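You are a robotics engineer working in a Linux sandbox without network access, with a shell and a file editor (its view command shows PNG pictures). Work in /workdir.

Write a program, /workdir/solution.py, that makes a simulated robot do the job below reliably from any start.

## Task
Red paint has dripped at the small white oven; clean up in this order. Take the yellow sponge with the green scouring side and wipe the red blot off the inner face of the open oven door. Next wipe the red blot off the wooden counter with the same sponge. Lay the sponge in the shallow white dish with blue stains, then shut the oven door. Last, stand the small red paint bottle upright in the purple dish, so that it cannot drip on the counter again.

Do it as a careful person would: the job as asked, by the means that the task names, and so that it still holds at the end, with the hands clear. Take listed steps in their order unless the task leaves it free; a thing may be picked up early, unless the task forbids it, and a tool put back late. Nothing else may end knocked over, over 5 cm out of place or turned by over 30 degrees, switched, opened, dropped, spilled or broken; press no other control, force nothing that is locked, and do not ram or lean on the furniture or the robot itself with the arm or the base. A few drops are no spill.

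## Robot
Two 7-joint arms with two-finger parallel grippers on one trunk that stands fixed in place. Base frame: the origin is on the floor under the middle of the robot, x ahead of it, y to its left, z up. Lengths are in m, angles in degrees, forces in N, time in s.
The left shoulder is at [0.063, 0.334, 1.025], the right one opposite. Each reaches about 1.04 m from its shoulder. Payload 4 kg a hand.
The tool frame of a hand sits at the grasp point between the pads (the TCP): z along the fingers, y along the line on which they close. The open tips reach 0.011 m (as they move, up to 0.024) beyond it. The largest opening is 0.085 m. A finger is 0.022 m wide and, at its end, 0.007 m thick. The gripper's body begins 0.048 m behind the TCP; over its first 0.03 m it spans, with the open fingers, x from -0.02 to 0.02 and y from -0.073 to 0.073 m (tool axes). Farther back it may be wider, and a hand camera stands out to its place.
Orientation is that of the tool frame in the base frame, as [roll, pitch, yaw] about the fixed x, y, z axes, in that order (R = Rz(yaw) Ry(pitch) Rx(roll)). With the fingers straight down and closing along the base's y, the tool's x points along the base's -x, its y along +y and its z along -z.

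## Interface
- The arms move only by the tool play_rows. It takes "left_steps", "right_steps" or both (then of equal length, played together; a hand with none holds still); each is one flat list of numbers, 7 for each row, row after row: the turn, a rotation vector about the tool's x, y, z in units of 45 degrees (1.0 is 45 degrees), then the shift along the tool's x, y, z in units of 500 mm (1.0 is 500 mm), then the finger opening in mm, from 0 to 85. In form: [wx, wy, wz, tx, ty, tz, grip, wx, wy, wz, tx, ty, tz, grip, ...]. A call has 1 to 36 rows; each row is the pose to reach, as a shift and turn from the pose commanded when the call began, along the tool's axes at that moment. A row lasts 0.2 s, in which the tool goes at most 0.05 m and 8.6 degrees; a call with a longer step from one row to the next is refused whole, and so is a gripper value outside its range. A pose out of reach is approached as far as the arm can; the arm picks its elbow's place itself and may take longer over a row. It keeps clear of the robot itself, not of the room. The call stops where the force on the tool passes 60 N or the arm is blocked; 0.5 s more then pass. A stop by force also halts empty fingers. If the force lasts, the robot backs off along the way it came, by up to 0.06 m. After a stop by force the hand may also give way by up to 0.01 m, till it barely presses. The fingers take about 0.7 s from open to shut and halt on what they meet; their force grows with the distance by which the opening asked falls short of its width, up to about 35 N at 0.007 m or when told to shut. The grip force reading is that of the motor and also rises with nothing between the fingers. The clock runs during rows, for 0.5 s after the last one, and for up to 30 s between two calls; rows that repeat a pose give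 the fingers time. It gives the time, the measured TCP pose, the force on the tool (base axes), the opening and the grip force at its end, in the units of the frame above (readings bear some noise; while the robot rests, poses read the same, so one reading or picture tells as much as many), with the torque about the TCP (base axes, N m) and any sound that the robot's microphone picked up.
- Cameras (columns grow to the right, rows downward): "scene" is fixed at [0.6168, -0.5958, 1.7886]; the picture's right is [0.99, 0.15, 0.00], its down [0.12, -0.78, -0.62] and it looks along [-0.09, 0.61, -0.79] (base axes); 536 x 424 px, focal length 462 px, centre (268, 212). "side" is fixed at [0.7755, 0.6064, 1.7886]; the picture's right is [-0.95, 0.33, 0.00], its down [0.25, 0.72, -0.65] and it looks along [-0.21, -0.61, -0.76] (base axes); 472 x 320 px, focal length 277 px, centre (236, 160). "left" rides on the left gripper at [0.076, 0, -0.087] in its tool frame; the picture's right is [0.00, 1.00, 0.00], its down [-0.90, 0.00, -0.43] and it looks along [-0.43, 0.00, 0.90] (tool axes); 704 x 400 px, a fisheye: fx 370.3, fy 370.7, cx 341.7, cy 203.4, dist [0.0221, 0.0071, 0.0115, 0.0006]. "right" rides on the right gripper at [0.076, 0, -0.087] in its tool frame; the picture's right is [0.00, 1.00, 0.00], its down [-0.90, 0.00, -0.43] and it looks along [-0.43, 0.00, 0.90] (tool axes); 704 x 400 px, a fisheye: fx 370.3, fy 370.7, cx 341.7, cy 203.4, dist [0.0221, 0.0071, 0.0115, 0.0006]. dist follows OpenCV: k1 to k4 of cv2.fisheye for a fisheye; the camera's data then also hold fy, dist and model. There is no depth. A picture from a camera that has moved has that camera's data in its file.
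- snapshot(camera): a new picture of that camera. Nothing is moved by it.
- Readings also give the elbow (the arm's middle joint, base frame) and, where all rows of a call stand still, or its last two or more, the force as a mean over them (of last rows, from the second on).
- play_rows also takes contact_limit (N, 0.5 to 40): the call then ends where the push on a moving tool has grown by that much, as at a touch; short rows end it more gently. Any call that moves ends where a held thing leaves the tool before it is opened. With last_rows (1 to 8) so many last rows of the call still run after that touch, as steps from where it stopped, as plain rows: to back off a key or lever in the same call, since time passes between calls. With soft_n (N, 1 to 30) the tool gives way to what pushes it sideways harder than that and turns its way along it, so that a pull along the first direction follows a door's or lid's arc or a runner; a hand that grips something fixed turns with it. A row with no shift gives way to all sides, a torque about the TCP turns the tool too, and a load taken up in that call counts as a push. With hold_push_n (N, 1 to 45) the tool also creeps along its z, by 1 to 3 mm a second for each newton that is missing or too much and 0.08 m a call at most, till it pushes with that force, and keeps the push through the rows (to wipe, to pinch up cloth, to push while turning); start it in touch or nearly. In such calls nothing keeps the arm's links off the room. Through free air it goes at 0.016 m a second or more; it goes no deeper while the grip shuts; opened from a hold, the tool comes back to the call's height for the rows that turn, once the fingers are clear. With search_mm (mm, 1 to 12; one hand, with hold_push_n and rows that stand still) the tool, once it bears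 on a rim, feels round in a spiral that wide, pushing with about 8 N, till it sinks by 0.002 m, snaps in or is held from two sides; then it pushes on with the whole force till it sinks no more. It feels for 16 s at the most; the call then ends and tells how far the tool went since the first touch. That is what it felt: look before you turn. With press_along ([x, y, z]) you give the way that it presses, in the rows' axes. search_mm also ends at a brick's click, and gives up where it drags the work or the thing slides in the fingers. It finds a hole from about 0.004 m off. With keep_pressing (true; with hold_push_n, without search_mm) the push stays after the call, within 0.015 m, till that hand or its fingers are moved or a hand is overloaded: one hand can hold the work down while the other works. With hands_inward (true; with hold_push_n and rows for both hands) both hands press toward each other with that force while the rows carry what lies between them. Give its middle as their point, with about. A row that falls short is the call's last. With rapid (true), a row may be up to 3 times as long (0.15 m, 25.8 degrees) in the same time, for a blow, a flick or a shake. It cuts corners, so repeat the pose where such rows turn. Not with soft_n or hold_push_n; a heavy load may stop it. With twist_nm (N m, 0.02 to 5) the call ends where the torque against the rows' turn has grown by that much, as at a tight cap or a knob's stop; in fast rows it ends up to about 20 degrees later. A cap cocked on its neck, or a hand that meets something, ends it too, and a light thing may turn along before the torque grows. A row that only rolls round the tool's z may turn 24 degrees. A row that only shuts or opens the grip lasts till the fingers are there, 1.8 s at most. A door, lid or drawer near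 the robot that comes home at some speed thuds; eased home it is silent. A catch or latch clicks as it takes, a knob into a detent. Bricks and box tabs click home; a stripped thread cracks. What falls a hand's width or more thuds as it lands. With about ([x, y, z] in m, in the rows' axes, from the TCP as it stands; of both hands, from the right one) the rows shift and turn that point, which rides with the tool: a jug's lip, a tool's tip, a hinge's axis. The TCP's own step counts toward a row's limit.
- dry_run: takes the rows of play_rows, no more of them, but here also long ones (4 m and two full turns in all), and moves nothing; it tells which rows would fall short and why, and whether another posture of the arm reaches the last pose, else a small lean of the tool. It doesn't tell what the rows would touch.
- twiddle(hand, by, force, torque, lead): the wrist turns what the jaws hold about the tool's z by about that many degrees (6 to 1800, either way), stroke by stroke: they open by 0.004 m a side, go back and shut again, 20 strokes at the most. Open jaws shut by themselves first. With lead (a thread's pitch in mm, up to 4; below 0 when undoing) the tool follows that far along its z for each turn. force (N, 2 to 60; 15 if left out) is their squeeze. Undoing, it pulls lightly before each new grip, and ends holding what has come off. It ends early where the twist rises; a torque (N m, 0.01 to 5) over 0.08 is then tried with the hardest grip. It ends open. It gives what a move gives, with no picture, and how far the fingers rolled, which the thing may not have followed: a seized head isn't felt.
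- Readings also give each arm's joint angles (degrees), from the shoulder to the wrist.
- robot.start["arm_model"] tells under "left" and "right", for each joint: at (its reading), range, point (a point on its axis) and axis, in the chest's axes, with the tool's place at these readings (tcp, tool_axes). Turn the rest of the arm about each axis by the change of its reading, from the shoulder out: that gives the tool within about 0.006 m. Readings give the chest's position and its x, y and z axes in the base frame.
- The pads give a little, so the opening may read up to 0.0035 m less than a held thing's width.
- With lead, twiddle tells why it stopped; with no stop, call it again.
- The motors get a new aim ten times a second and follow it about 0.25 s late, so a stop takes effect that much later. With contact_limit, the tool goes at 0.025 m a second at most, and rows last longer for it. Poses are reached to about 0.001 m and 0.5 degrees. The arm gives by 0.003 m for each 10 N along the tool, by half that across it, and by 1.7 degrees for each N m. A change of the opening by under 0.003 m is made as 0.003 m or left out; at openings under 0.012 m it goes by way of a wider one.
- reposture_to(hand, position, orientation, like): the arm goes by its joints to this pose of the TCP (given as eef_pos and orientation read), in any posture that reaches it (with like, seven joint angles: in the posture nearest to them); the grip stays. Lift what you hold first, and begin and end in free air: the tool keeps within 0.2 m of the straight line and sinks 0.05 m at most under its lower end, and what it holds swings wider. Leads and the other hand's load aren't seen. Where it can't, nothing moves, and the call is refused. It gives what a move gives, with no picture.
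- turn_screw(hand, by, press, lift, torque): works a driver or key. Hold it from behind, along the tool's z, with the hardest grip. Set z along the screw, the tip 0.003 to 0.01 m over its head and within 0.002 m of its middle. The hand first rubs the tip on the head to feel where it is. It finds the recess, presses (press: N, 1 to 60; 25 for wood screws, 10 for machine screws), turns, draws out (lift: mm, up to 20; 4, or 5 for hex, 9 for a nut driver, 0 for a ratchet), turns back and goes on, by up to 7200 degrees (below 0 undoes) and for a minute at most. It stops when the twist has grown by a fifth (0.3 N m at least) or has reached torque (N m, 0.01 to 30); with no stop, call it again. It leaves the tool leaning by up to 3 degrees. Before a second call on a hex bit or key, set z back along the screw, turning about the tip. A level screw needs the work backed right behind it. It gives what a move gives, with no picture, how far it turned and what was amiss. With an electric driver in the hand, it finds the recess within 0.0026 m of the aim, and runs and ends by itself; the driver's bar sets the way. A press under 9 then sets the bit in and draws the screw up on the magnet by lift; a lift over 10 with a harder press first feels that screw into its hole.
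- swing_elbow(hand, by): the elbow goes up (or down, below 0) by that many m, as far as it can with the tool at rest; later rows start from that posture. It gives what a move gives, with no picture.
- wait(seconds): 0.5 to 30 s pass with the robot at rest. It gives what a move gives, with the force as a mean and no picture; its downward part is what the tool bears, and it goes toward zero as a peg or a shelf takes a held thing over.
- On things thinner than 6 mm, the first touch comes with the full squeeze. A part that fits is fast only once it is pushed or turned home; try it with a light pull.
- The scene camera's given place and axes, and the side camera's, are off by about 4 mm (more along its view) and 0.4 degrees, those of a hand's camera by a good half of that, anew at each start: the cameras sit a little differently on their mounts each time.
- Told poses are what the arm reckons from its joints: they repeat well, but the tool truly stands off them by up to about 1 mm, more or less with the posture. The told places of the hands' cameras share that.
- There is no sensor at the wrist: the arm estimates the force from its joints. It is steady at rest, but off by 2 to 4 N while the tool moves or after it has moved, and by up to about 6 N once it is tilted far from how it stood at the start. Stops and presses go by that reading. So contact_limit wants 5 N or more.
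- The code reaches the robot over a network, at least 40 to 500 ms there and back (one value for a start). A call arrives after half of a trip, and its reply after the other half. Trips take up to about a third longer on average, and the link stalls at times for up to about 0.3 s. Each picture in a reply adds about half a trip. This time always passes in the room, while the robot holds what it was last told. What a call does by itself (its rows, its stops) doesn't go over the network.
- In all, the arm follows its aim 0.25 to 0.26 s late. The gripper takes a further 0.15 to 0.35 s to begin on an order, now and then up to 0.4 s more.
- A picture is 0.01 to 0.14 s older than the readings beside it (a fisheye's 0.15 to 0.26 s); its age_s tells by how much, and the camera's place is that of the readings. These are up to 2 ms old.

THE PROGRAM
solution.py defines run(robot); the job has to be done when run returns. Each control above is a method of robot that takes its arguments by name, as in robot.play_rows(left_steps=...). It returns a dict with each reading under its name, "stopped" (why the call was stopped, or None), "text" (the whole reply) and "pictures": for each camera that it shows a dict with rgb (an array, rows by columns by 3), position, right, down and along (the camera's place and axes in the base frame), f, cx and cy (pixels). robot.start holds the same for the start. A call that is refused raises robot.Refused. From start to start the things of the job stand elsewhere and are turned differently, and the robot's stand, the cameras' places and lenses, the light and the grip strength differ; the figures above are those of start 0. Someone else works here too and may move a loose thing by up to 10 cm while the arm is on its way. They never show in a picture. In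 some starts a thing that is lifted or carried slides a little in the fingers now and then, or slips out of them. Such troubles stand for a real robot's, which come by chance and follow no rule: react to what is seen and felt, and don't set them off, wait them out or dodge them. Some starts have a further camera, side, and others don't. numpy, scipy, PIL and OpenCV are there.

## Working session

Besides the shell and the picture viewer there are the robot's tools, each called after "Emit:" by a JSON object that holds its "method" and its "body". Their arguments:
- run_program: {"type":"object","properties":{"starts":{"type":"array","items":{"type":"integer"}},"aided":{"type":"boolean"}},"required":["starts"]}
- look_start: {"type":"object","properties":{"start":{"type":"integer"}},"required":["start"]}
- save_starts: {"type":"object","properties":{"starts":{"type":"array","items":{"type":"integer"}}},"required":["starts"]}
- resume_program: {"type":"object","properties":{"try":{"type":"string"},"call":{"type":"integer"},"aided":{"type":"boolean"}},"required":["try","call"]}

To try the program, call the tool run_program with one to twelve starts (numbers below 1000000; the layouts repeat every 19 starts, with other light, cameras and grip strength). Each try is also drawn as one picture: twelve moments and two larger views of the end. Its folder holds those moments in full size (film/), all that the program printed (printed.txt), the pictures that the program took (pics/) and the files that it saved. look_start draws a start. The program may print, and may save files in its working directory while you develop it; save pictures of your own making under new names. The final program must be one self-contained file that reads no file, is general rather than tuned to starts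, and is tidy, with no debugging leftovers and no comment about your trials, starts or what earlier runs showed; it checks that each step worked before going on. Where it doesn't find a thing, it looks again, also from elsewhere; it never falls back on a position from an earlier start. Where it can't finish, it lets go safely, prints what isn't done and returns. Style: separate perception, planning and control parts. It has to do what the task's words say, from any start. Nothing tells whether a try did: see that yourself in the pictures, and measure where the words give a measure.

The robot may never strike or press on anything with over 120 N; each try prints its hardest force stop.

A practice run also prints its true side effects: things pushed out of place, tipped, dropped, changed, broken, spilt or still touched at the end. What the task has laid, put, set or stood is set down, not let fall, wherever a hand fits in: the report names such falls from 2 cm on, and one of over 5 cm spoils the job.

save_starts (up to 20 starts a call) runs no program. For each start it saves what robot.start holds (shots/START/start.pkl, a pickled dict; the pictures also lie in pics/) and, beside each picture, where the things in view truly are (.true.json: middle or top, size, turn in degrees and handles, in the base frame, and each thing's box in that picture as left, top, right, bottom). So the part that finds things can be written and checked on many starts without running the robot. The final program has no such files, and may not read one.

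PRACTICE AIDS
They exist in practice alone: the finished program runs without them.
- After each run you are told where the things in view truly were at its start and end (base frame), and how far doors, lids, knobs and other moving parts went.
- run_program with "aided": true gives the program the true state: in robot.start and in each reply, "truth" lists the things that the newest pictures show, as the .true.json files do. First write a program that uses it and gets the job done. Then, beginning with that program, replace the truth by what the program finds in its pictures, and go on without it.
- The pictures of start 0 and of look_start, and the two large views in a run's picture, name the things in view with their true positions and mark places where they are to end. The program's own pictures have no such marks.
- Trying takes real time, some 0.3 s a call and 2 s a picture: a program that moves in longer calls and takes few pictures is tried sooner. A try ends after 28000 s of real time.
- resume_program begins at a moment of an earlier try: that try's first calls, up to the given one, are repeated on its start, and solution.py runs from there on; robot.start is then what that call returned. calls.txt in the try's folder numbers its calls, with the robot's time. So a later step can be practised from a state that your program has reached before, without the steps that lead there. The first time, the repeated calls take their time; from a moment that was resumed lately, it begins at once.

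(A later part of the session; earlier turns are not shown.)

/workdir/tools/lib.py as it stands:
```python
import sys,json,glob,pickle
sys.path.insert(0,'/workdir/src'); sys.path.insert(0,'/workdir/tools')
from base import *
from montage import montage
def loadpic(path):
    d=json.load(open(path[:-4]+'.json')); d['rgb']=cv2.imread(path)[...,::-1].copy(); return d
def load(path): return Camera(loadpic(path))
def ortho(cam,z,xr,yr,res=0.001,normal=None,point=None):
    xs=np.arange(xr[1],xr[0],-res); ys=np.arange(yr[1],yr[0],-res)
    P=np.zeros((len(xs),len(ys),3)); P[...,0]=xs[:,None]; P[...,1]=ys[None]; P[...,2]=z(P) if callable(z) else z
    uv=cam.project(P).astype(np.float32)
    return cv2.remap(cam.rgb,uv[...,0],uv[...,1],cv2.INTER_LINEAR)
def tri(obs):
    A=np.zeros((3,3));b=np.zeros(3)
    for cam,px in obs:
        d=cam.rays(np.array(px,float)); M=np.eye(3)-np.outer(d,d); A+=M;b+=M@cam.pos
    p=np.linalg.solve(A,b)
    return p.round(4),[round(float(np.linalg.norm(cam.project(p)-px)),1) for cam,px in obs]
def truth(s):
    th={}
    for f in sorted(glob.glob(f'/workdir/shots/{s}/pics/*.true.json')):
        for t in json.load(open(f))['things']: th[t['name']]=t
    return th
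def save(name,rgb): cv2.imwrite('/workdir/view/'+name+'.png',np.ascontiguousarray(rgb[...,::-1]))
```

```bash
cd /workdir; cat src/p1.py; cat src/dbg.py; cat tools/brief.sh tools/final.py tools/evalp.py
```

```text
# ======================================================================================
# Perception: find the things in calibrated pictures by fitting their shapes
# ======================================================================================


def ramp(value, low, high):
    return np.clip((value - low) / (high - low), 0, 1)


class View:
    """One picture with its camera model and colour maps. `hidden` marks what blocks the view."""

    def __init__(self, picture):
        self.position = np.asarray(picture["position"], float)
        self.axes = np.array([picture["right"], picture["down"], picture["along"]], float)
        self.focal = np.array([picture["f"], picture.get("fy", picture["f"])], float)
        self.centre = np.array([picture["cx"], picture["cy"]], float)
        self.distortion = np.asarray(picture["dist"], float) if picture.get("model") == "fisheye" else None
        self.rgb = cv2.GaussianBlur(np.asarray(picture["rgb"], np.float32) / 255, (0, 0), 0.7)
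        self.shape = self.rgb.shape[:2]
        self.log = np.log(self.rgb + 0.03)
        hue, saturation, self.value = cv2.split(cv2.cvtColor(self.rgb, cv2.COLOR_RGB2HSV))

        def tint(middle, half_width, weak, strong, darkest):
            return (ramp(np.abs(wrap(hue - middle)), half_width + 3, half_width - 3)
                    * ramp(saturation, weak, strong) * ramp(self.value, darkest, darkest + 0.04))

        self.red = tint(-1.5, 14.5, 0.25, 0.45, 0.14)
        self.green = tint(125, 45, 0.17, 0.27, 0.05)
        self.yellow = tint(50, 11, 0.43, 0.57, 0.12)
        self.purple = tint(295, 35, 0.13, 0.23, 0.08)
        self.blue = tint(220, 22, 0.32, 0.45, 0.08)
        self.warmth = self.log[..., 0] - self.log[..., 2]
        woody = (self.value > 0.35) & (saturation < 0.45) & (self.warmth > 0.08)
        wood_warmth = np.median(self.warmth[woody]) if woody.any() else 0.3
        self.pale = (ramp(wood_warmth - self.warmth, 0.06, 0.16) * ramp(saturation, 0.25, 0.15)
                     * ramp(self.value, 0.25, 0.40))
        self.hidden = np.zeros(self.shape, bool)

    def without(self, *bodies):
        """The same view with convex bodies, each given as points, marked as hidden."""
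        view = copy.copy(self)
        for points in bodies:
            view.hidden = view.hidden | grow(self.silhouette(points), round(self.focal[0] / 55))
        return view

    def _bend(self, angle):
        return angle * np.polyval(np.r_[self.distortion[::-1], 1.0], angle ** 2)

    def project(self, points):
        local = (np.asarray(points, float) - self.position) @ self.axes.T
        if self.distortion is None:
            scale = 1 / np.maximum(local[..., 2], 1e-2)
        else:
            radial = np.maximum(np.hypot(local[..., 0], local[..., 1]), 1e-9)
            scale = self._bend(np.minimum(np.arctan2(radial, local[..., 2]), 1.5)) / radial
        return local[..., :2] * scale[..., None] * self.focal + self.centre

    def on_plane(self, pixels, plane):
        """Where the rays of these pixels meet the xy plane of a frame."""
        offset = (np.asarray(pixels, float) - self.centre) / self.focal
        if self.distortion is not None:
            radial = np.maximum(np.linalg.norm(offset, axis=-1, keepdims=True), 1e-9)
            table = np.linspace(0, 1.5, 600)
            offset = offset * np.tan(np.interp(radial, self._bend(table), table)) / radial
        rays = np.concatenate([offset, np.ones(offset.shape[:-1] + (1,))], -1) @ self.axes
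        normal = plane.R[:, 2]
        return self.position + rays * ((plane.p - self.position) @ normal / np.minimum(rays @ normal, -1e-3))[..., None]

    def sample(self, image, points, outside=0.0):
        """Values of an image where a two-dimensional array of points shows."""
        pixels = self.project(points).astype(np.float32)
        return cv2.remap(np.asarray(image, np.float32), pixels[..., 0], pixels[..., 1], cv2.INTER_LINEAR,
                         borderMode=cv2.BORDER_CONSTANT, borderValue=(outside,) * 3)

    def sees(self, points):
        return self.sample(~self.hidden, points) > 0.99

    def silhouette(self, points, window=None):
        """Mask of a convex body, over the picture or over a (left, top, right, bottom) window of it."""
        return fill_hull(self.project(points), window or (0, 0, self.shape[1], self.shape[0]))

    def window(self, points):
        pixels = self.project(points)
        size = self.shape[::-1]
        return (*np.clip(pixels.min(0) - 1, 0, size).astype(int), *np.clip(pixels.max(0) + 2, 0, size).astype(int))


def fill_hull(pixels, window):
    left, top, right, bottom = window
    mask = np.zeros((bottom - top, right - left), np.uint8)
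    if mask.size:
        corners = np.round(np.clip(pixels - (left, top), -3000, 3000) * 16).astype(np.int32)
        cv2.fillConvexPoly(mask, cv2.convexHull(corners), 1, cv2.LINE_8, 4)
    return mask > 0


def crop(image, window):
    left, top, right, bottom = window
    return image[top:bottom, left:right]


def disc(radius):
    return cv2.getStructuringElement(cv2.MORPH_ELLIPSE, (2 * radius + 1, 2 * radius + 1))


def grow(mask, radius):
    return cv2.dilate(mask.astype(np.uint8), disc(radius)) > 0


def level(z):
    return Pose(Z * z)


def grid(plane, x_range, y_range, spacing):
    xs, ys = np.meshgrid(np.arange(*x_range, spacing), np.arange(*y_range, spacing), indexing="ij")
    return plane(np.stack([xs, ys, np.zeros_like(xs)], -1))


def patches(mask, least, join=0):
    """Masks of the connected patches with at least `least` cells, the largest first."""
    count, labels = cv2.connectedComponents(grow(mask, join).astype(np.uint8))
    sizes = np.bincount(labels[mask], minlength=count)
    return [(labels == index) & mask for index in np.argsort(-sizes) if index and sizes[index] >= least]


def climb(score, start, steps, halvings=4):
    """Pattern search for the parameters with the highest score."""
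    params, steps = np.array(start, float), np.array(steps, float)
    top = score(params)
    for _ in range(halvings + 1):
        for _ in range(12):
            before = top
            for index, sign in itertools.product(range(len(params)), (1, -1)):
                trial = params.copy()
                trial[index] += sign * steps[index]
                value = score(trial)
                if value > top:
                    params, top = trial, value
            if top == before:
                break
        steps /= 2
    return params, top


def edge_contrast(view, points, outward, width):
    """For each row of edge points: how much brighter it is on their outer side (0 to 1), and the share in view."""
    bright = view.log[..., 0]
    outer, inner = points + outward * width, points - outward * width
    seen = view.sees(outer) & view.sees(inner)
    step = view.sample(bright, outer) - view.sample(bright, inner)
    return (np.tanh(np.maximum(step, 0) / 0.7) * seen).sum(-1) / np.maximum(seen.sum(-1), 1), seen.mean(-1)


def find_door(view, near=None):
    """The open door, from the edges of its dark frame. With an earlier sighting, its left corner is enough."""
    along, across = np.linspace(-Door.LENGTH + 0.01, -0.03, 12), np.linspace(-0.16, 0.16, 16)
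    edges = [(np.stack([across * 0 - Door.LENGTH, across, across * 0], 1), -X)]
    edges += [(np.stack([along, along * 0 + side * Door.WIDTH / 2, along * 0], 1), side * Y)
              for side in ((1,) if near else (1, -1))]

    def door_at(x, y, yaw):
        return Door(Pose((x, y, COUNTER_Z + Door.HINGE_HEIGHT), rot(Z, yaw)))

    def contrasts(door, width, shifts=np.zeros((1, 3))):
        face = door.face
        found = [edge_contrast(view, face(points) + shifts[:, None], face.R @ outward, width)
                 for points, outward in edges]
        return np.array([contrast * ramp(share, 0.15, 0.4) for contrast, share in found])

    if near:
        params = (*near.hinge.p[:2], bearing(near.hinge.R[:, 0]))
    else:
        shifts = grid(level(0), (0.62, 1.02), (-0.6, 0.6), 0.01).reshape(-1, 3)
        rough = {yaw: contrasts(door_at(0, 0, yaw), 0.009, shifts).mean(0) for yaw in range(-20, 21, 4)}
        yaw = max(rough, key=lambda key: rough[key].max())
        params = (*shifts[rough[yaw].argmax()][:2], yaw)
    for width in (0.005, 0.002):
        params, _ = climb(lambda v: contrasts(door_at(*v), width).mean(), params, (width, width, 0 if near else 1))
    door = door_at(*params)
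    return door if contrasts(door, 0.004).min() > 0.4 else None


def oven_mask(view, door):
    return view.silhouette(door.hinge(box_points(*Door.OVEN, spacing=0.05)))


def leaf_mask(view, door):
    return view.silhouette(door.leaf()(box_points(*door.bounds, spacing=0.03)))


def sponge_fitter(view, cover):
    """A function that rates a guess of the sponge: 1 if it explains all that is green or yellow near it."""
    colour = np.maximum(view.green, view.yellow)
    evidence = np.where(view.hidden | cover, colour * (colour > 0.5), 2 * colour - 1)

    def overlap(sponge):
        points = sponge.pose(box_points(*sponge.bounds, spacing=0.045) * (0.97, 0.97, 1))
        window = view.window(points)
        return float(crop(evidence, window)[view.silhouette(points, window)].sum())

    return overlap, colour


def find_sponge(view, door, dishes=()):
    """The sponge on the counter, on the door or in a dish; part of it may be under the door."""
    no_cover = np.zeros(view.shape, bool)
    under_door = sponge_fitter(view, leaf_mask(view, door))
    in_the_open = sponge_fitter(view, no_cover)
    colour = in_the_open[1] * ~oven_mask(view, door)
    places = grid(level(COUNTER_Z + 0.04), *WORK_AREA, 0.003)
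    green = view.sample(view.green, places) > 0.5
    found = []
    for patch in patches(view.sample(colour, places) > 0.5, least=90, join=1)[:6]:
        if patch.sum() > 2000 or not (green[patch].mean() > 0.08 or patch.sum() > 350):
            continue
        seed = places[patch].mean(0)
        ground = level(COUNTER_Z + 0.007 * any(flat_distance(seed, dish.centre) < 0.04 for dish in dishes))
        supports = [(ground, under_door[0])] if not door.covers(seed, 0.03) else []
        if door.covers(seed, -0.01) and door.angle > 60:
            supports.append((door.face, in_the_open[0]))
        fits = []
        for (plane, overlap), size in itertools.product(supports, (Sponge.FLAT, Sponge.ON_EDGE, Sponge.ON_END)):
            start = plane.local(view.on_plane(view.project(seed), plane * level(size[2] * 0.8)))

            def sponge_at(v, plane=plane, size=size):
                return Sponge(plane * Pose((v[0], v[1], 0), rot(Z, v[2])), size)

            def score(v, overlap=overlap, sponge_at=sponge_at):
                return overlap(sponge_at(v))

            rough = max((climb(score, (start[0], start[1], yaw), (0.01, 0.01, 8), 1) for yaw in range(0, 180, 45)),
                        key=lambda fit: fit[1])
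            params, top = climb(score, rough[0], (0.003, 0.003, 3), 3)
            fits.append((top * (1.0 if size == Sponge.FLAT else 0.96), sponge_at(params)))
        if fits:
            top, sponge = max(fits, key=lambda fit: fit[0])
            mask = view.silhouette(sponge.outline())
            quality = top / max((colour * grow(mask, 12)).sum(), 0.35 * mask.sum(), 1)
            if quality > 0.6:
                found.append((quality + 0.5 * min(green[patch].mean(), 0.4), sponge))
    return best(found)


def bottle_colours(view, bottle):
    """The pixels in view of a guess of the bottle: redness on its body and shoulder, whiteness on its cap."""
    body, shoulder, cap = (bottle.pose(part) for part in (Bottle.BODY, Bottle.SHOULDER, Bottle.CAP))
    window = view.window(np.vstack([body, cap]))
    seen, red, pale = (crop(image, window) for image in (~view.hidden, view.red, view.pale))
    on_body, on_shoulder, on_cap = (view.silhouette(part, window) & seen for part in (body, shoulder, cap))
    if bottle.pose.local(view.position)[2] > 0.07:
        on_shoulder &= ~on_cap
        on_body &= ~(on_cap | on_shoulder)
    else:
        on_shoulder &= ~on_body
        on_cap &= ~(on_body | on_shoulder)
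    return red[on_body], red[on_shoulder], (pale - red)[on_cap]


def bottle_overlap(view, bottle):
    """How many pixels speak for a guess of the bottle. A label may hide much of the body's red."""
    body, shoulder, cap = bottle_colours(view, bottle)
    return float((1.2 * body - 0.2).sum() + (2.5 * shoulder - 1.0).sum() + (1.5 * cap - 0.6).sum())


def find_bottle(view, door, dishes=()):
    """The red bottle, upright or lying."""
    places = grid(level(COUNTER_Z + 0.04), *WORK_AREA, 0.002)
    red = view.sample(view.red * ~(oven_mask(view, door) | leaf_mask(view, door) | view.hidden), places) > 0.6
    found = []
    for patch in patches(red, least=25, join=6)[:5]:
        seed = places[patch].mean(0)
        ground = COUNTER_Z + Dish.FLOOR * any(flat_distance(seed, dish.centre) < 0.04 for dish in dishes)

        def upright(v, ground=ground):
            return Bottle(Pose((v[0], v[1], ground)))

        def lying(v, ground=ground):
            axes = rot(Z, v[2]) @ rot(Y, 90)
            return Bottle(Pose((v[0], v[1], ground + Bottle.RADIUS) - axes[:, 2] * 0.038, axes))

        def spot(z, seed=seed):
            return view.on_plane(view.project(seed), level(COUNTER_Z + z))[:2]

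        guesses = [(upright, spot(z), (0.006, 0.006)) for z in (0.02, 0.045, 0.07)]
        guesses += [(lying, (*spot(0.02), yaw), (0.006, 0.006, 12)) for yaw in range(0, 360, 60)]
        rough = [(*climb(lambda v: bottle_overlap(view, model(v)), start, steps, 1), model, steps)
                 for model, start, steps in guesses]
        params, _, model, steps = max(rough, key=lambda fit: fit[1])
        params, _ = climb(lambda v: bottle_overlap(view, model(v)), params, np.array(steps) / 3, 3)
        _, shoulder, cap = bottle_colours(view, model(params))
        if min(shoulder.size, cap.size) > 20 and min(shoulder.mean(), cap.mean()) > 0.45:
            found.append((shoulder.mean() + cap.mean(), model(params)))
    return best(found)


def rim_response(view, places, spacing):
    """For each place: how much of a circle of a dish's radius round it follows edges in the picture."""
    image = view.sample(view.log, places)
    seen = ~grow(~view.sees(places), 2)
    dx, dy = (cv2.Sobel(image, cv2.CV_32F, *order, ksize=3, scale=1 / 8) for order in ((0, 1), (1, 0)))
    cos2, sin2 = (dx * dx - dy * dy).sum(-1), (2 * dx * dy).sum(-1)
    weight = seen / (np.hypot(cos2, sin2) + 0.03 ** 2)
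    reach = int(Dish.RADIUS / spacing) + 4
    kx, ky = np.mgrid[-reach:reach + 1, -reach:reach + 1] * spacing
    band = np.exp(-0.5 * ((np.hypot(kx, ky) - Dish.RADIUS) / 0.0015) ** 2)
    band, angle = band / band.sum(), np.arctan2(ky, kx)

    def convolve(values, kernel):
        return cv2.filter2D(values.astype(np.float32), -1, kernel.astype(np.float32), borderType=cv2.BORDER_CONSTANT)

    response = convolve(cos2 * weight, band * np.cos(2 * angle)) + convolve(sin2 * weight, band * np.sin(2 * angle))
    return response / np.maximum(convolve(seen, band), 0.5)


def find_dish(view, height, near=None):
    """The white or the purple dish, by its rim and its colour. With `near`, only the rim close to there counts."""
    spacing = 0.0015
    area = WORK_AREA if near is None else [(value - 0.11, value + 0.11) for value in near[:2]]
    places = grid(level(COUNTER_Z + height - 0.001), *area, spacing)
    score = rim_response(view, places, spacing)

    def share_inside(values):
        return cv2.blur(view.sample(values * ~view.hidden, places), (50, 50))

    if near is not None:
        score *= np.hypot(places[..., 0] - near[0], places[..., 1] - near[1]) < 0.03
    elif height == Dish.PURPLE_HEIGHT:
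        score *= ramp(share_inside(view.purple), 0.15, 0.4)
    else:
        stains = (cv2.blur(view.warmth, (31, 31)) - view.warmth > 0.05) & (view.warmth < 0.05) & (view.value > 0.2)
        score *= ramp(share_inside(stains), 0.005, 0.04) * ramp(share_inside(view.purple + view.blue), 0.5, 0.3)
    peak = np.unravel_index(score.argmax(), score.shape)
    return Dish(np.r_[places[peak][:2], COUNTER_Z], height) if score[peak] > 0.35 else None


def find_blot(view, surface, allowed):
    """The patch of a surface that holds the most red; `allowed` tells which points belong to the surface."""
    spacing = 0.001
    corners = surface.local(np.array([[x, y, surface.p[2]] for x in WORK_AREA[0] for y in WORK_AREA[1]]))
    places = grid(surface, *zip(corners.min(0)[:2], corners.max(0)[:2]), spacing)
    red = view.sample(view.red * ~view.hidden, places) * allowed(places)
    log = view.sample(view.log, places)
    found = []
    for patch in patches(red > 0.3, least=60, join=4):
        middle, radius = cv2.minEnclosingCircle(np.argwhere(patch).astype(np.float32))
        reds, greens, blues = log[patch].T
        if radius * spacing < 0.045 and abs(np.median(blues - greens)) < 0.2:
            blot = Blot(Pose(places[round(middle[0]), round(middle[1])], surface.R), radius * spacing)
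            found.append((np.sum((reds - greens) ** 2), blot))
    return best(found)


def red_marks(view, places):
    """For a fine grid on a surface: which cells are redder than their surroundings, and which are in view."""
    rgb = view.sample(view.rgb, places)
    usual = cv2.medianBlur(np.round(rgb * 255).astype(np.uint8), 41) / np.float32(255)
    red, green, blue = np.moveaxis(rgb - usual, -1, 0)
    seen = ~grow(~view.sees(places), 6)
    return (np.minimum(red - green, red - 2 * green + blue) > 0.04) & seen, seen


def find_clutter(view, door):
    """The tall things beside the oven that have no part in the job; their tops are dark grey or blue."""
    places = grid(level(COUNTER_Z + 0.10), *WORK_AREA, Clutter.SPACING)
    seen = view.sees(places)
    below = door.hinge.local(view.on_plane(view.project(places), level(COUNTER_Z)))
    beside_oven = (below[..., 0] > -Door.LENGTH - 0.05) & (below[..., 1] > Door.WIDTH / 2 + 0.08)
    brightness = view.sample(view.value, places)
    dark = brightness < 0.55 * np.percentile(brightness[seen], 70)
    grey = view.sample(np.ptp(view.rgb, axis=-1) / (view.value + 0.02), places) < 0.22
    tall = ((dark & grey) | (view.sample(view.blue, places) > 0.5)) & seen & beside_oven
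    tall = cv2.morphologyEx(tall.astype(np.uint8), cv2.MORPH_CLOSE, disc(2))
    return Clutter(cv2.morphologyEx(tall, cv2.MORPH_OPEN, disc(4)) > 0)


def refit_held(view, hand, thing):
    """A thing in the fingers, after it may have slid along the pads or swung about them; None if it is not there."""
    if isinstance(thing, Sponge):
        waist = thing.pose(box_points((-0.028, -0.04, 0.0), (0.028, 0.04, thing.size[2])))
        overlap = sponge_fitter(view, view.silhouette(waist))[0]
    else:
        def overlap(bottle):
            return bottle_overlap(view, bottle)
    area = (view.silhouette(thing.outline()) & ~view.hidden).sum()

    def moved(v):
        return replace(thing, pose=hand * Pose((v[0], 0, v[1]), rot(Y, v[2])) * hand.inverse() * thing.pose)

    params, top = climb(lambda v: overlap(moved(v)) / area, (0, 0, 0), (0.004, 0.004, 4), 2)
    return moved(params) if top > 0.2 else None




# ---- development logging ----
import pickle, time
LOG = {"t": 0, "n": 0}
def _fmt(x):
    if isinstance(x, (Sponge, Bottle)):
        R = x.pose.R
        return "%s(%s yaw %.0f up %s%s)" % (type(x).__name__, x.pose.p.round(3).tolist(), bearing(R[:, 0] if abs(R[2, 2]) > 0.5 else R[:, 2]), R[:, 2].round(2).tolist(), " h%.0f" % (x.size[2] * 1000) if isinstance(x, Sponge) else "")
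    if isinstance(x, Dish): return "Dish(%s %.3f)" % (x.centre[:2].round(3).tolist(), x.height)
    if isinstance(x, Door): return "Door(%s %.1f)" % (x.hinge.p[:2].round(3).tolist(), bearing(x.hinge.R[:, 0]))
    if isinstance(x, Blot): return "Blot(%s %.3f)" % (x.pose.p.round(3).tolist(), x.radius)
    if isinstance(x, Pose): return "Pose(%s h%.0f l%.0f)" % (x.p.round(3).tolist(), bearing(x.R[:, 1]) + 90, math.degrees(math.acos(-x.R[2, 2])))
    if isinstance(x, Grasp): return "Grasp(%s slide %.3f clear %.3f)" % (_fmt(x.hand), np.linalg.norm(x.slide), x.clearance)
    if isinstance(x, np.ndarray): return str(x.round(3).tolist())
    if isinstance(x, tuple): return " ".join(map(_fmt, x))
    if isinstance(x, list): return _fmt(x[0]) + ".." + _fmt(x[min(5, len(x) - 1)])
    return str(x)
_file = open("log.txt", "w") if __name__ != "final" else None
def _log(*a):
    print("#%d t%.1f" % (LOG["n"], LOG["t"]), *a, file=_file, flush=True)
def _wrap(name, fmt=_fmt):
    f = globals()[name]
    depth = [0]
    def g(*a, **k):
        t0 = time.process_time()
        LOG["depth"] = LOG.get("depth", 0) + 1
        try:
            r = f(*a, **k)
        finally:
            LOG["depth"] -= 1
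        if LOG["depth"] == 0:
            _log(name, fmt(r) if fmt.__code__.co_argcount == 1 else fmt(r, a), "cpu %.1f" % (time.process_time() - t0))
        return r
    globals()[name] = g
for _n in "find_door find_sponge find_bottle find_dish find_blot plan_sponge_grasp plan_drag plan_strokes plan_setting plan_bottle_grasp".split():
    _wrap(_n)
_wrap("red_marks", lambda r: "marks %d seen %.2f" % (r[0].sum(), r[1].mean()))
_wrap("refit_held", lambda r, a: "None" if r is None else "mid %s turn %.0f" % (((r.middle - a[2].middle) * 1000).round().tolist(), math.degrees((Rotation.from_matrix(r.pose.R @ a[2].pose.R.T).as_rotvec()) @ a[1].R[:, 1])))
class _Spy:
    def __init__(self, robot): self._r = robot
    def __getattr__(self, name):
        v = getattr(self._r, name)
        if name in ("start", "Refused"): return v
        def call(**k):
            r = v(**k); LOG["n"] += 1; LOG["t"] = r.get("t", LOG["t"])
            if name == "snapshot":
                if "truth" in r: _log("  truth", {t["name"][-6:]: t["centre"] for t in r["truth"] if "door" not in t["name"]})
                return r
            side = k.get("hand") or ("left" if "left_steps" in k else "right")
            notes = [l for l in r["text"].split("\n") if not l.startswith(("left_", "right_", "chest", "t:")) and "joints allow" not in l]
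            _log("  ", side[0], name[:4], len(k.get(side + "_steps", [])) // 7, {a: b for a, b in k.items() if a in ("contact_limit", "hold_push_n")} or "", r[side + "_eef_pos"], "F", r[side + "_contact_force"], "gap", r[side + "_finger_gap"], r[side + "_gripper_force"], "q", [round(q) for q in r[side + "_joint angles"]], *[n[:170] for n in notes])
            return r
        return call
_run = run
def run(robot):
    _run(_Spy(robot))
#!/bin/bash
# brief.sh RUN : condensed logs
for d in /workdir/runs/$1_*; do echo "== $(basename $d): $(grep -v '^Done' $d/printed.txt | tr '\n' ' ')"; 
grep -E "red_marks|plan_drag|plan_sponge_grasp G|refit" $d/log.txt | awk '{ if ($3=="red_marks") printf "m%s ",$5; else if ($3=="plan_drag") printf "DRAG "; else if ($3=="refit_held") { if ($4=="None") printf "(None) "; else { s=$5 $6 $7; gsub(/\.0/,"",s); n=split(s,a,/[],[]/); if (a[2]^2+a[3]^2+a[4]^2>16 || $9^2>16) printf "(%s %s) ",s,$9 } } else printf "G[%s %s %s] ",$7,$8,$12 }'; echo; done
import sys,glob,json,pickle,os
sys.path.insert(0,'/workdir/tools')
from lib import truth,save,montage,loadpic
for _f in sorted(glob.glob('/workdir/src/p[0-4].py')): exec(compile(open(_f).read(),_f,'exec'))
def hand_of(pic):
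    # tool pose from the hand camera's pose
    C=np.array([pic['right'],pic['down'],pic['along']]).T
    a=math.radians(25.5); T=np.array([[0,1,0],[-math.cos(a),0,-math.sin(a)],[-math.sin(a),0,math.cos(a)]]).T
    R=C@T.T
    return Pose(np.array(pic['position'])-R@np.array([0.076,0,-0.087]),R)
def view_of(path,opening=0.085):
    pic=loadpic(path)
    return View(pic).without(*(hand_of(pic)(p) for p in finger_parts(opening))) if pic.get('model')=='fisheye' else View(pic)
from final import *
import time
def mk(e):
    v=View(e['pic'])
    if e['cam'] in('left','right'):
        p,R,g=e[e['cam']]; return v.without(*(Pose(p,R)(part) for part in finger_parts(g)))
    return v
mm=lambda a,b:'None' if a is None else '(%.0f,%.0f)'%tuple((np.array(a[:2])-b[:2])*1000)
hp=lambda x:'%s h%.0f l%.0f'%(x.p.round(3).tolist(),wrap(bearing(x.R[:,1])+90),math.degrees(math.acos(-x.R[2,2])))
for f in sorted(glob.glob('/workdir/runs/008_*/data.pkl')):
    s=int(f.split('start')[1].split('/')[0]); T=truth(s%19); d=pickle.load(open(f,'rb')); L,R,S,RS,LB=map(mk,d); t0=time.time()
    door=find_door(R); dc=T['clay oven door']; d2=find_door(RS,door)
    out=[s,'door',*[mm(x and x.hinge.p,[dc['pivot'][0],dc['centre'][1]]) for x in(door,d2)]]
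    room=Room(door,find_clutter(L,door),find_dish(R,0.02),find_dish(L,0.036))
    for v in (L,LB,R,S):
        b=find_bottle(v,door); out+=['bo',mm(b and b.pose.p,T['separated paint bottle']['centre']),b and round(b.tilt),b and np.round([c.mean() for c in bottle_colours(v,b)],2)]
    room.bottle=find_bottle(LB,door); room.sponge=find_sponge(RS,door)
    j=Job.__new__(Job); j.room=room
    bl=[j.see_door_blot(R),j.see_counter_blot(R)]
    if None in bl: print(s,'NOBLOT',bl); save('a',(R.rgb*255).astype(np.uint8)); continue
    out+=[(door.hinge.local(b.pose.p).round(3).tolist(),round(b.radius,3)) for b in bl]
    t1=time.time()
    g=plan_sponge_grasp(room,room.sponge)
    out+=['\n   sp',door.hinge.local(room.sponge.pose.p).round(3),round(bearing(room.sponge.pose.R[:,0]))]
    if g: out+=['grasp',hp(g.hand),g.slide.round(3),round(g.clearance,3)]
    else:
        dr=plan_drag(room,room.sponge,bl); out+=['drag',dr and hp(dr[0]),dr and dr[1].round(3)]
    out+=['%.1fs'%(time.time()-t1)]
    ax=tool_axes(0,30); load=Sponge(Pose(Z*0.018-ax[:,2]*0.021,ax).inverse()); room.sponge=None
    for b in bl:
        st=plan_strokes(room,b.pose,load); out+=['\n   strokes',hp(st[0]),round(np.linalg.norm(st[1].p-st[2].p),3),round(np.linalg.norm(st[1].p-st[5].p),3),'insp',hp(plan_inspection(room,b.pose,load,-1))]
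    out+=['\n   set',hp(plan_setting(room,'right',room.white.centre,load,0.07))]
    g=plan_bottle_grasp(room,room.bottle); out+=['bottle',hp(g.hand),round(g.clearance,3)]
    load=Bottle(g.hand.inverse()*room.bottle.pose); room.bottle=None
    out+=['set',hp(plan_setting(room,'left',room.purple.centre,load,0.06))]
    print(*out,round(time.time()-t0))
```

```bash
cd /workdir; tools/brief.sh 011; for s in 39 40 41; do echo == $s; grep -E "plan_sponge_grasp|find_sponge|plan_setting|find_dish" runs/011_start$s/log.txt | cut -c1-170; done; echo == 43; tail -30 runs/011_start43/log.txt | cut -c1-220
```

```text
== 011_start38: 
DRAG DRAG DRAG G[h66 l10) 0.017)] G[h64 l20) 0.012)] ([1,2,-1] -5) m3014 m0 m1470 m23 m15 m0 
== 011_start39: Stopped: the white dish is out of reach. Not done: lay the sponge in the white dish; shut the oven door; stand the paint bottle in the purple dish. 
DRAG G[h10 l10) 0.014)] G[h11 l10) 0.014)] m2535 m286 m38 m0 m1617 m58 m0 
== 011_start40: Stopped: the white dish is out of reach. Not done: lay the sponge in the white dish; shut the oven door; stand the paint bottle in the purple dish. 
G[h-78 l10) 0.021)] G[h-76 l20) 0.023)] ([2,-7,6] -3) m3164 m62 m0 m1566 m178 m0 
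== 011_start41: Stopped: the white dish is out of reach. Not done: lay the sponge in the white dish; shut the oven door; stand the paint bottle in the purple dish. 
DRAG G[h25 l10) 0.015)] G[h25 l10) 0.015)] ([2,1,-4] -2) m3012 m37 m0 m1800 m92 m0 
== 011_start42: 
G[h77 l20) 0.012)] G[h256 l20) 0.037)] G[h257 l20) 0.034)] G[h73 l10) 0.015)] G[h75 l10) 0.017)] G[h257 l20) 0.036)] G[h258 l20) 0.035)] G[h256 l20) 0.031)] m2759 m84 m0 m1182 m0 ([-0,0,-5] 4) 
== 011_start43: Starting over: the place of the blot is hidden. Starting over: the place of the blot is hidden. Starting over: the place of the blot is hidden. Starting over: the place of the blot is hidden. Starting over: the place of the blot is hidden. Starting over: the place of the blot is hidden. Starting over: the place of the blot is hidden. Starting over: the place of the blot is hidden. Stopped: the place of the blot is hidden. Not done: wipe the oven door; wipe the counter; lay the sponge in the white dish; shut the oven door; stand the paint bottle in the purple dish. 
G[h-29 l40) 0.005)] G[h-29 l40) 0.005)] m1731 m1193 m1758 m1213 m1764 m1200 m1689 m1160 m1530 m1247 m1600 m1249 m1470 m995 m1477 m1014 
== 39
#9 t21.7 find_dish Dish([0.741, -0.009] 0.020) cpu 0.2
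#9 t21.7 find_dish Dish([0.736, 0.219] 0.036) cpu 0.1
#9 t21.7 find_sponge Sponge([0.581, -0.09, 0.9] yaw 10 up [0.0, 0.0, 1.0] h32) cpu 0.2
#12 t31.4 find_sponge Sponge([0.579, -0.092, 0.9] yaw 11 up [0.0, 0.0, 1.0] h32) cpu 0.1
#12 t31.4 plan_sponge_grasp None cpu 0.0
#18 t45.4 find_sponge Sponge([0.603, -0.069, 0.9] yaw 10 up [0.0, 0.0, 1.0] h32) cpu 0.1
#18 t45.4 plan_sponge_grasp Grasp(Pose([0.6, -0.069, 0.939] h10 l10) slide 0.000 clear 0.014) cpu 0.0
#20 t48.5 find_sponge Sponge([0.61, -0.07, 0.9] yaw 11 up [0.0, 0.0, 1.0] h32) cpu 0.2
#20 t48.5 plan_sponge_grasp Grasp(Pose([0.606, -0.071, 0.939] h11 l10) slide 0.000 clear 0.014) cpu 0.0
#67 t199.1 find_dish Dish([0.741, -0.01] 0.020) cpu 0.1
#67 t199.1 plan_setting None cpu 0.0
== 40
#9 t21.6 find_dish Dish([0.774, 0.0] 0.020) cpu 0.2
#9 t21.6 find_dish Dish([0.718, 0.218] 0.036) cpu 0.1
#9 t21.6 find_sponge Sponge([0.62, -0.042, 0.9] yaw 104 up [0.0, 0.0, 1.0] h32) cpu 0.2
#12 t31.0 find_sponge Sponge([0.618, -0.042, 0.9] yaw 102 up [0.0, 0.0, 1.0] h32) cpu 0.2
#12 t31.0 plan_sponge_grasp Grasp(Pose([0.617, -0.039, 0.939] h-78 l10) slide 0.019 clear 0.021) cpu 0.0
#14 t35.7 find_sponge Sponge([0.619, -0.041, 0.9] yaw 104 up [0.0, 0.0, 1.0] h32) cpu 0.2
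#14 t35.7 plan_sponge_grasp Grasp(Pose([0.617, -0.034, 0.938] h-76 l20) slide 0.018 clear 0.023) cpu 0.0
#55 t161.7 find_dish Dish([0.772, -0.001] 0.020) cpu 0.1
#55 t161.7 plan_setting Pose([0.757, -0.006, 0.939] h20 l23) cpu 0.0
#57 t164.8 find_dish Dish([0.774, -0.0] 0.020) cpu 0.0
#57 t164.8 plan_setting None cpu 0.0
== 41
#4 t17.4 find_dish Dish([0.766, 0.002] 0.020) cpu 0.2
#4 t17.4 find_dish Dish([0.745, 0.195] 0.036) cpu 0.1
#4 t17.4 find_sponge Sponge([0.587, -0.038, 0.9] yaw 24 up [0.0, 0.0, 1.0] h32) cpu 0.1
#7 t23.7 find_sponge Sponge([0.585, -0.04, 0.9] yaw 25 up [0.0, 0.0, 1.0] h32) cpu 0.1
#7 t23.7 plan_sponge_grasp None cpu 0.0
#14 t37.2 find_sponge Sponge([0.602, -0.01, 0.9] yaw 25 up [0.0, 0.0, 1.0] h32) cpu 0.1
#14 t37.2 plan_sponge_grasp Grasp(Pose([0.598, -0.012, 0.939] h25 l10) slide 0.000 clear 0.015) cpu 0.0
#16 t40.6 find_sponge Sponge([0.604, -0.01, 0.9] yaw 25 up [0.0, 0.0, 1.0] h32) cpu 0.2
#16 t40.6 plan_sponge_grasp Grasp(Pose([0.601, -0.012, 0.939] h25 l10) slide 0.000 clear 0.015) cpu 0.0
#58 t160.0 find_dish Dish([0.766, 0.0] 0.020) cpu 0.1
#58 t160.0 plan_setting None cpu 0.0
== 43
#35 t72.5    r play 13  [0.6326, -0.4342, 1.0336] F [0.7, 1.0, -0.4] gap 0.0415 5.1 q [-22, 20, -11, 92, -5, 39, 16]
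#36 t72.5   truth {'sponge': [0.644, -0.434, 1.007], 'g dish': [0.751, 0.1, 0.918], 'bottle': [0.727, 0.308, 0.949], 'r dial': [0.773, -0.532, 0.994], 'e dial': [0.773, -0.532, 1.092], 'barrel': [0.61, 0.41, 0.95], 'y st
#36 t72.5 refit_held mid [-0.0, -0.0, -0.0] turn -1 cpu 0.0
#36 t72.5 red_marks marks 1600 seen 0.62 cpu 0.0
#37 t75.9    r play 13  [0.632, -0.1842, 1.0329] F [1.2, 0.8, -1.3] gap 0.0415 4.8 q [16, 21, -4, 91, 17, 40, -30]
#38 t75.9   truth {'sponge': [0.643, -0.184, 1.007], 'g dish': [0.751, 0.1, 0.918], 'bottle': [0.727, 0.308, 0.949], 'barrel': [0.61, 0.41, 0.95], 'button': [0.864, -0.005, 0.919], 'y star': [0.925, -0.373, 1.169], 'f cl
#38 t75.9 refit_held mid [0.0, 0.0, 0.0] turn 1 cpu 0.0
#38 t75.9 red_marks marks 1249 seen 0.63 cpu 0.0
#39 t79.5    r play 14  [0.6333, -0.4335, 1.0346] F [0.1, 1.3, -1.2] gap 0.0415 5.2 q [-23, 20, -12, 92, -4, 39, 16]
#40 t79.5   truth {'sponge': [0.645, -0.433, 1.008], 'g dish': [0.751, 0.1, 0.918], 'bottle': [0.727, 0.308, 0.949], 'r dial': [0.773, -0.532, 0.994], 'e dial': [0.773, -0.532, 1.092], 'barrel': [0.61, 0.41, 0.95], 'y st
#40 t79.5 refit_held mid [0.0, 0.0, 0.0] turn 0 cpu 0.0
#40 t79.5 red_marks marks 1470 seen 0.61 cpu 0.0
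#41 t82.8    r play 13  [0.6315, -0.1848, 1.0334] F [0.3, -0.5, -1.1] gap 0.0415 5.0 q [16, 21, -4, 90, 16, 41, -29]
#42 t82.8   truth {'sponge': [0.643, -0.185, 1.007], 'g dish': [0.751, 0.1, 0.918], 'bottle': [0.727, 0.308, 0.949], 'barrel': [0.61, 0.41, 0.95], 'button': [0.864, -0.005, 0.919], 'y star': [0.925, -0.373, 1.169], 'f cl
#42 t82.8 refit_held mid [-0.0, -0.0, -0.0] turn -1 cpu 0.0
#42 t82.8 red_marks marks 995 seen 0.63 cpu 0.0
#43 t86.2    r play 13  [0.6331, -0.4343, 1.0325] F [0.5, 0.5, -1.1] gap 0.0415 5.5 q [-24, 20, -14, 93, -4, 38, 15]
#44 t86.2   truth {'sponge': [0.644, -0.434, 1.006], 'g dish': [0.751, 0.1, 0.918], 'bottle': [0.727, 0.308, 0.949], 'r dial': [0.773, -0.532, 0.994], 'e dial': [0.773, -0.532, 1.092], 'barrel': [0.61, 0.41, 0.95], 'y st
#44 t86.2 refit_held mid [0.0, 0.0, 0.0] turn 1 cpu 0.0
#44 t86.2 red_marks marks 1477 seen 0.61 cpu 0.0
#45 t89.8    r play 14  [0.632, -0.1842, 1.0346] F [0.1, -0.7, -0.5] gap 0.0415 5.2 q [16, 21, -5, 90, 17, 41, -29]
#46 t89.8   truth {'sponge': [0.643, -0.184, 1.008], 'g dish': [0.751, 0.1, 0.918], 'bottle': [0.727, 0.308, 0.949], 'barrel': [0.61, 0.41, 0.95], 'button': [0.864, -0.005, 0.919], 'y star': [0.925, -0.373, 1.169], 'f cl
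#46 t89.8 refit_held mid [-0.0, -0.0, -0.0] turn -1 cpu 0.0
#46 t89.8 red_marks marks 1014 seen 0.63 cpu 0.0
#47 t91.3    l play 4  [0.5396, 0.3405, 1.2294] F [1.9, 2.5, 2.7] gap 0.0853 0.0 q [2, 1, 4, 81, -2, 67, 2]
#48 t93.9    r play 10  [0.584, -0.0405, 0.9631] F [1.2, 1.2, -1.1] gap 0.0415 5.2 q [39, 28, 2, 93, 28, 38, -56]
#49 t96.3    r play 11 {'contact_limit': 6} [0.5855, -0.0397, 0.9403] F [0.2, -0.6, 1.4] gap 0.042 5.9 q [40, 30, 3, 94, 29, 34, -58] stopped in row 9 (right hand): the force on the tool changed by as much as was asked; 
#50 t98.3    r play 4  [0.5857, -0.0406, 0.9395] F [0.8, 1.4, -1.2] gap 0.076 0.1 q [40, 30, 3, 95, 29, 34, -58]
#51 t100.1    r play 6  [0.5461, -0.0408, 1.0091] F [0.8, 1.3, -1.3] gap 0.076 0.0 q [41, 22, 1, 94, 27, 44, -56]
#52 t102.9    r play 11  [0.5403, -0.1796, 1.2302] F [0.6, 0.4, -1.7] gap 0.0755 0.0 q [27, 6, 2, 75, 14, 70, -26]
```

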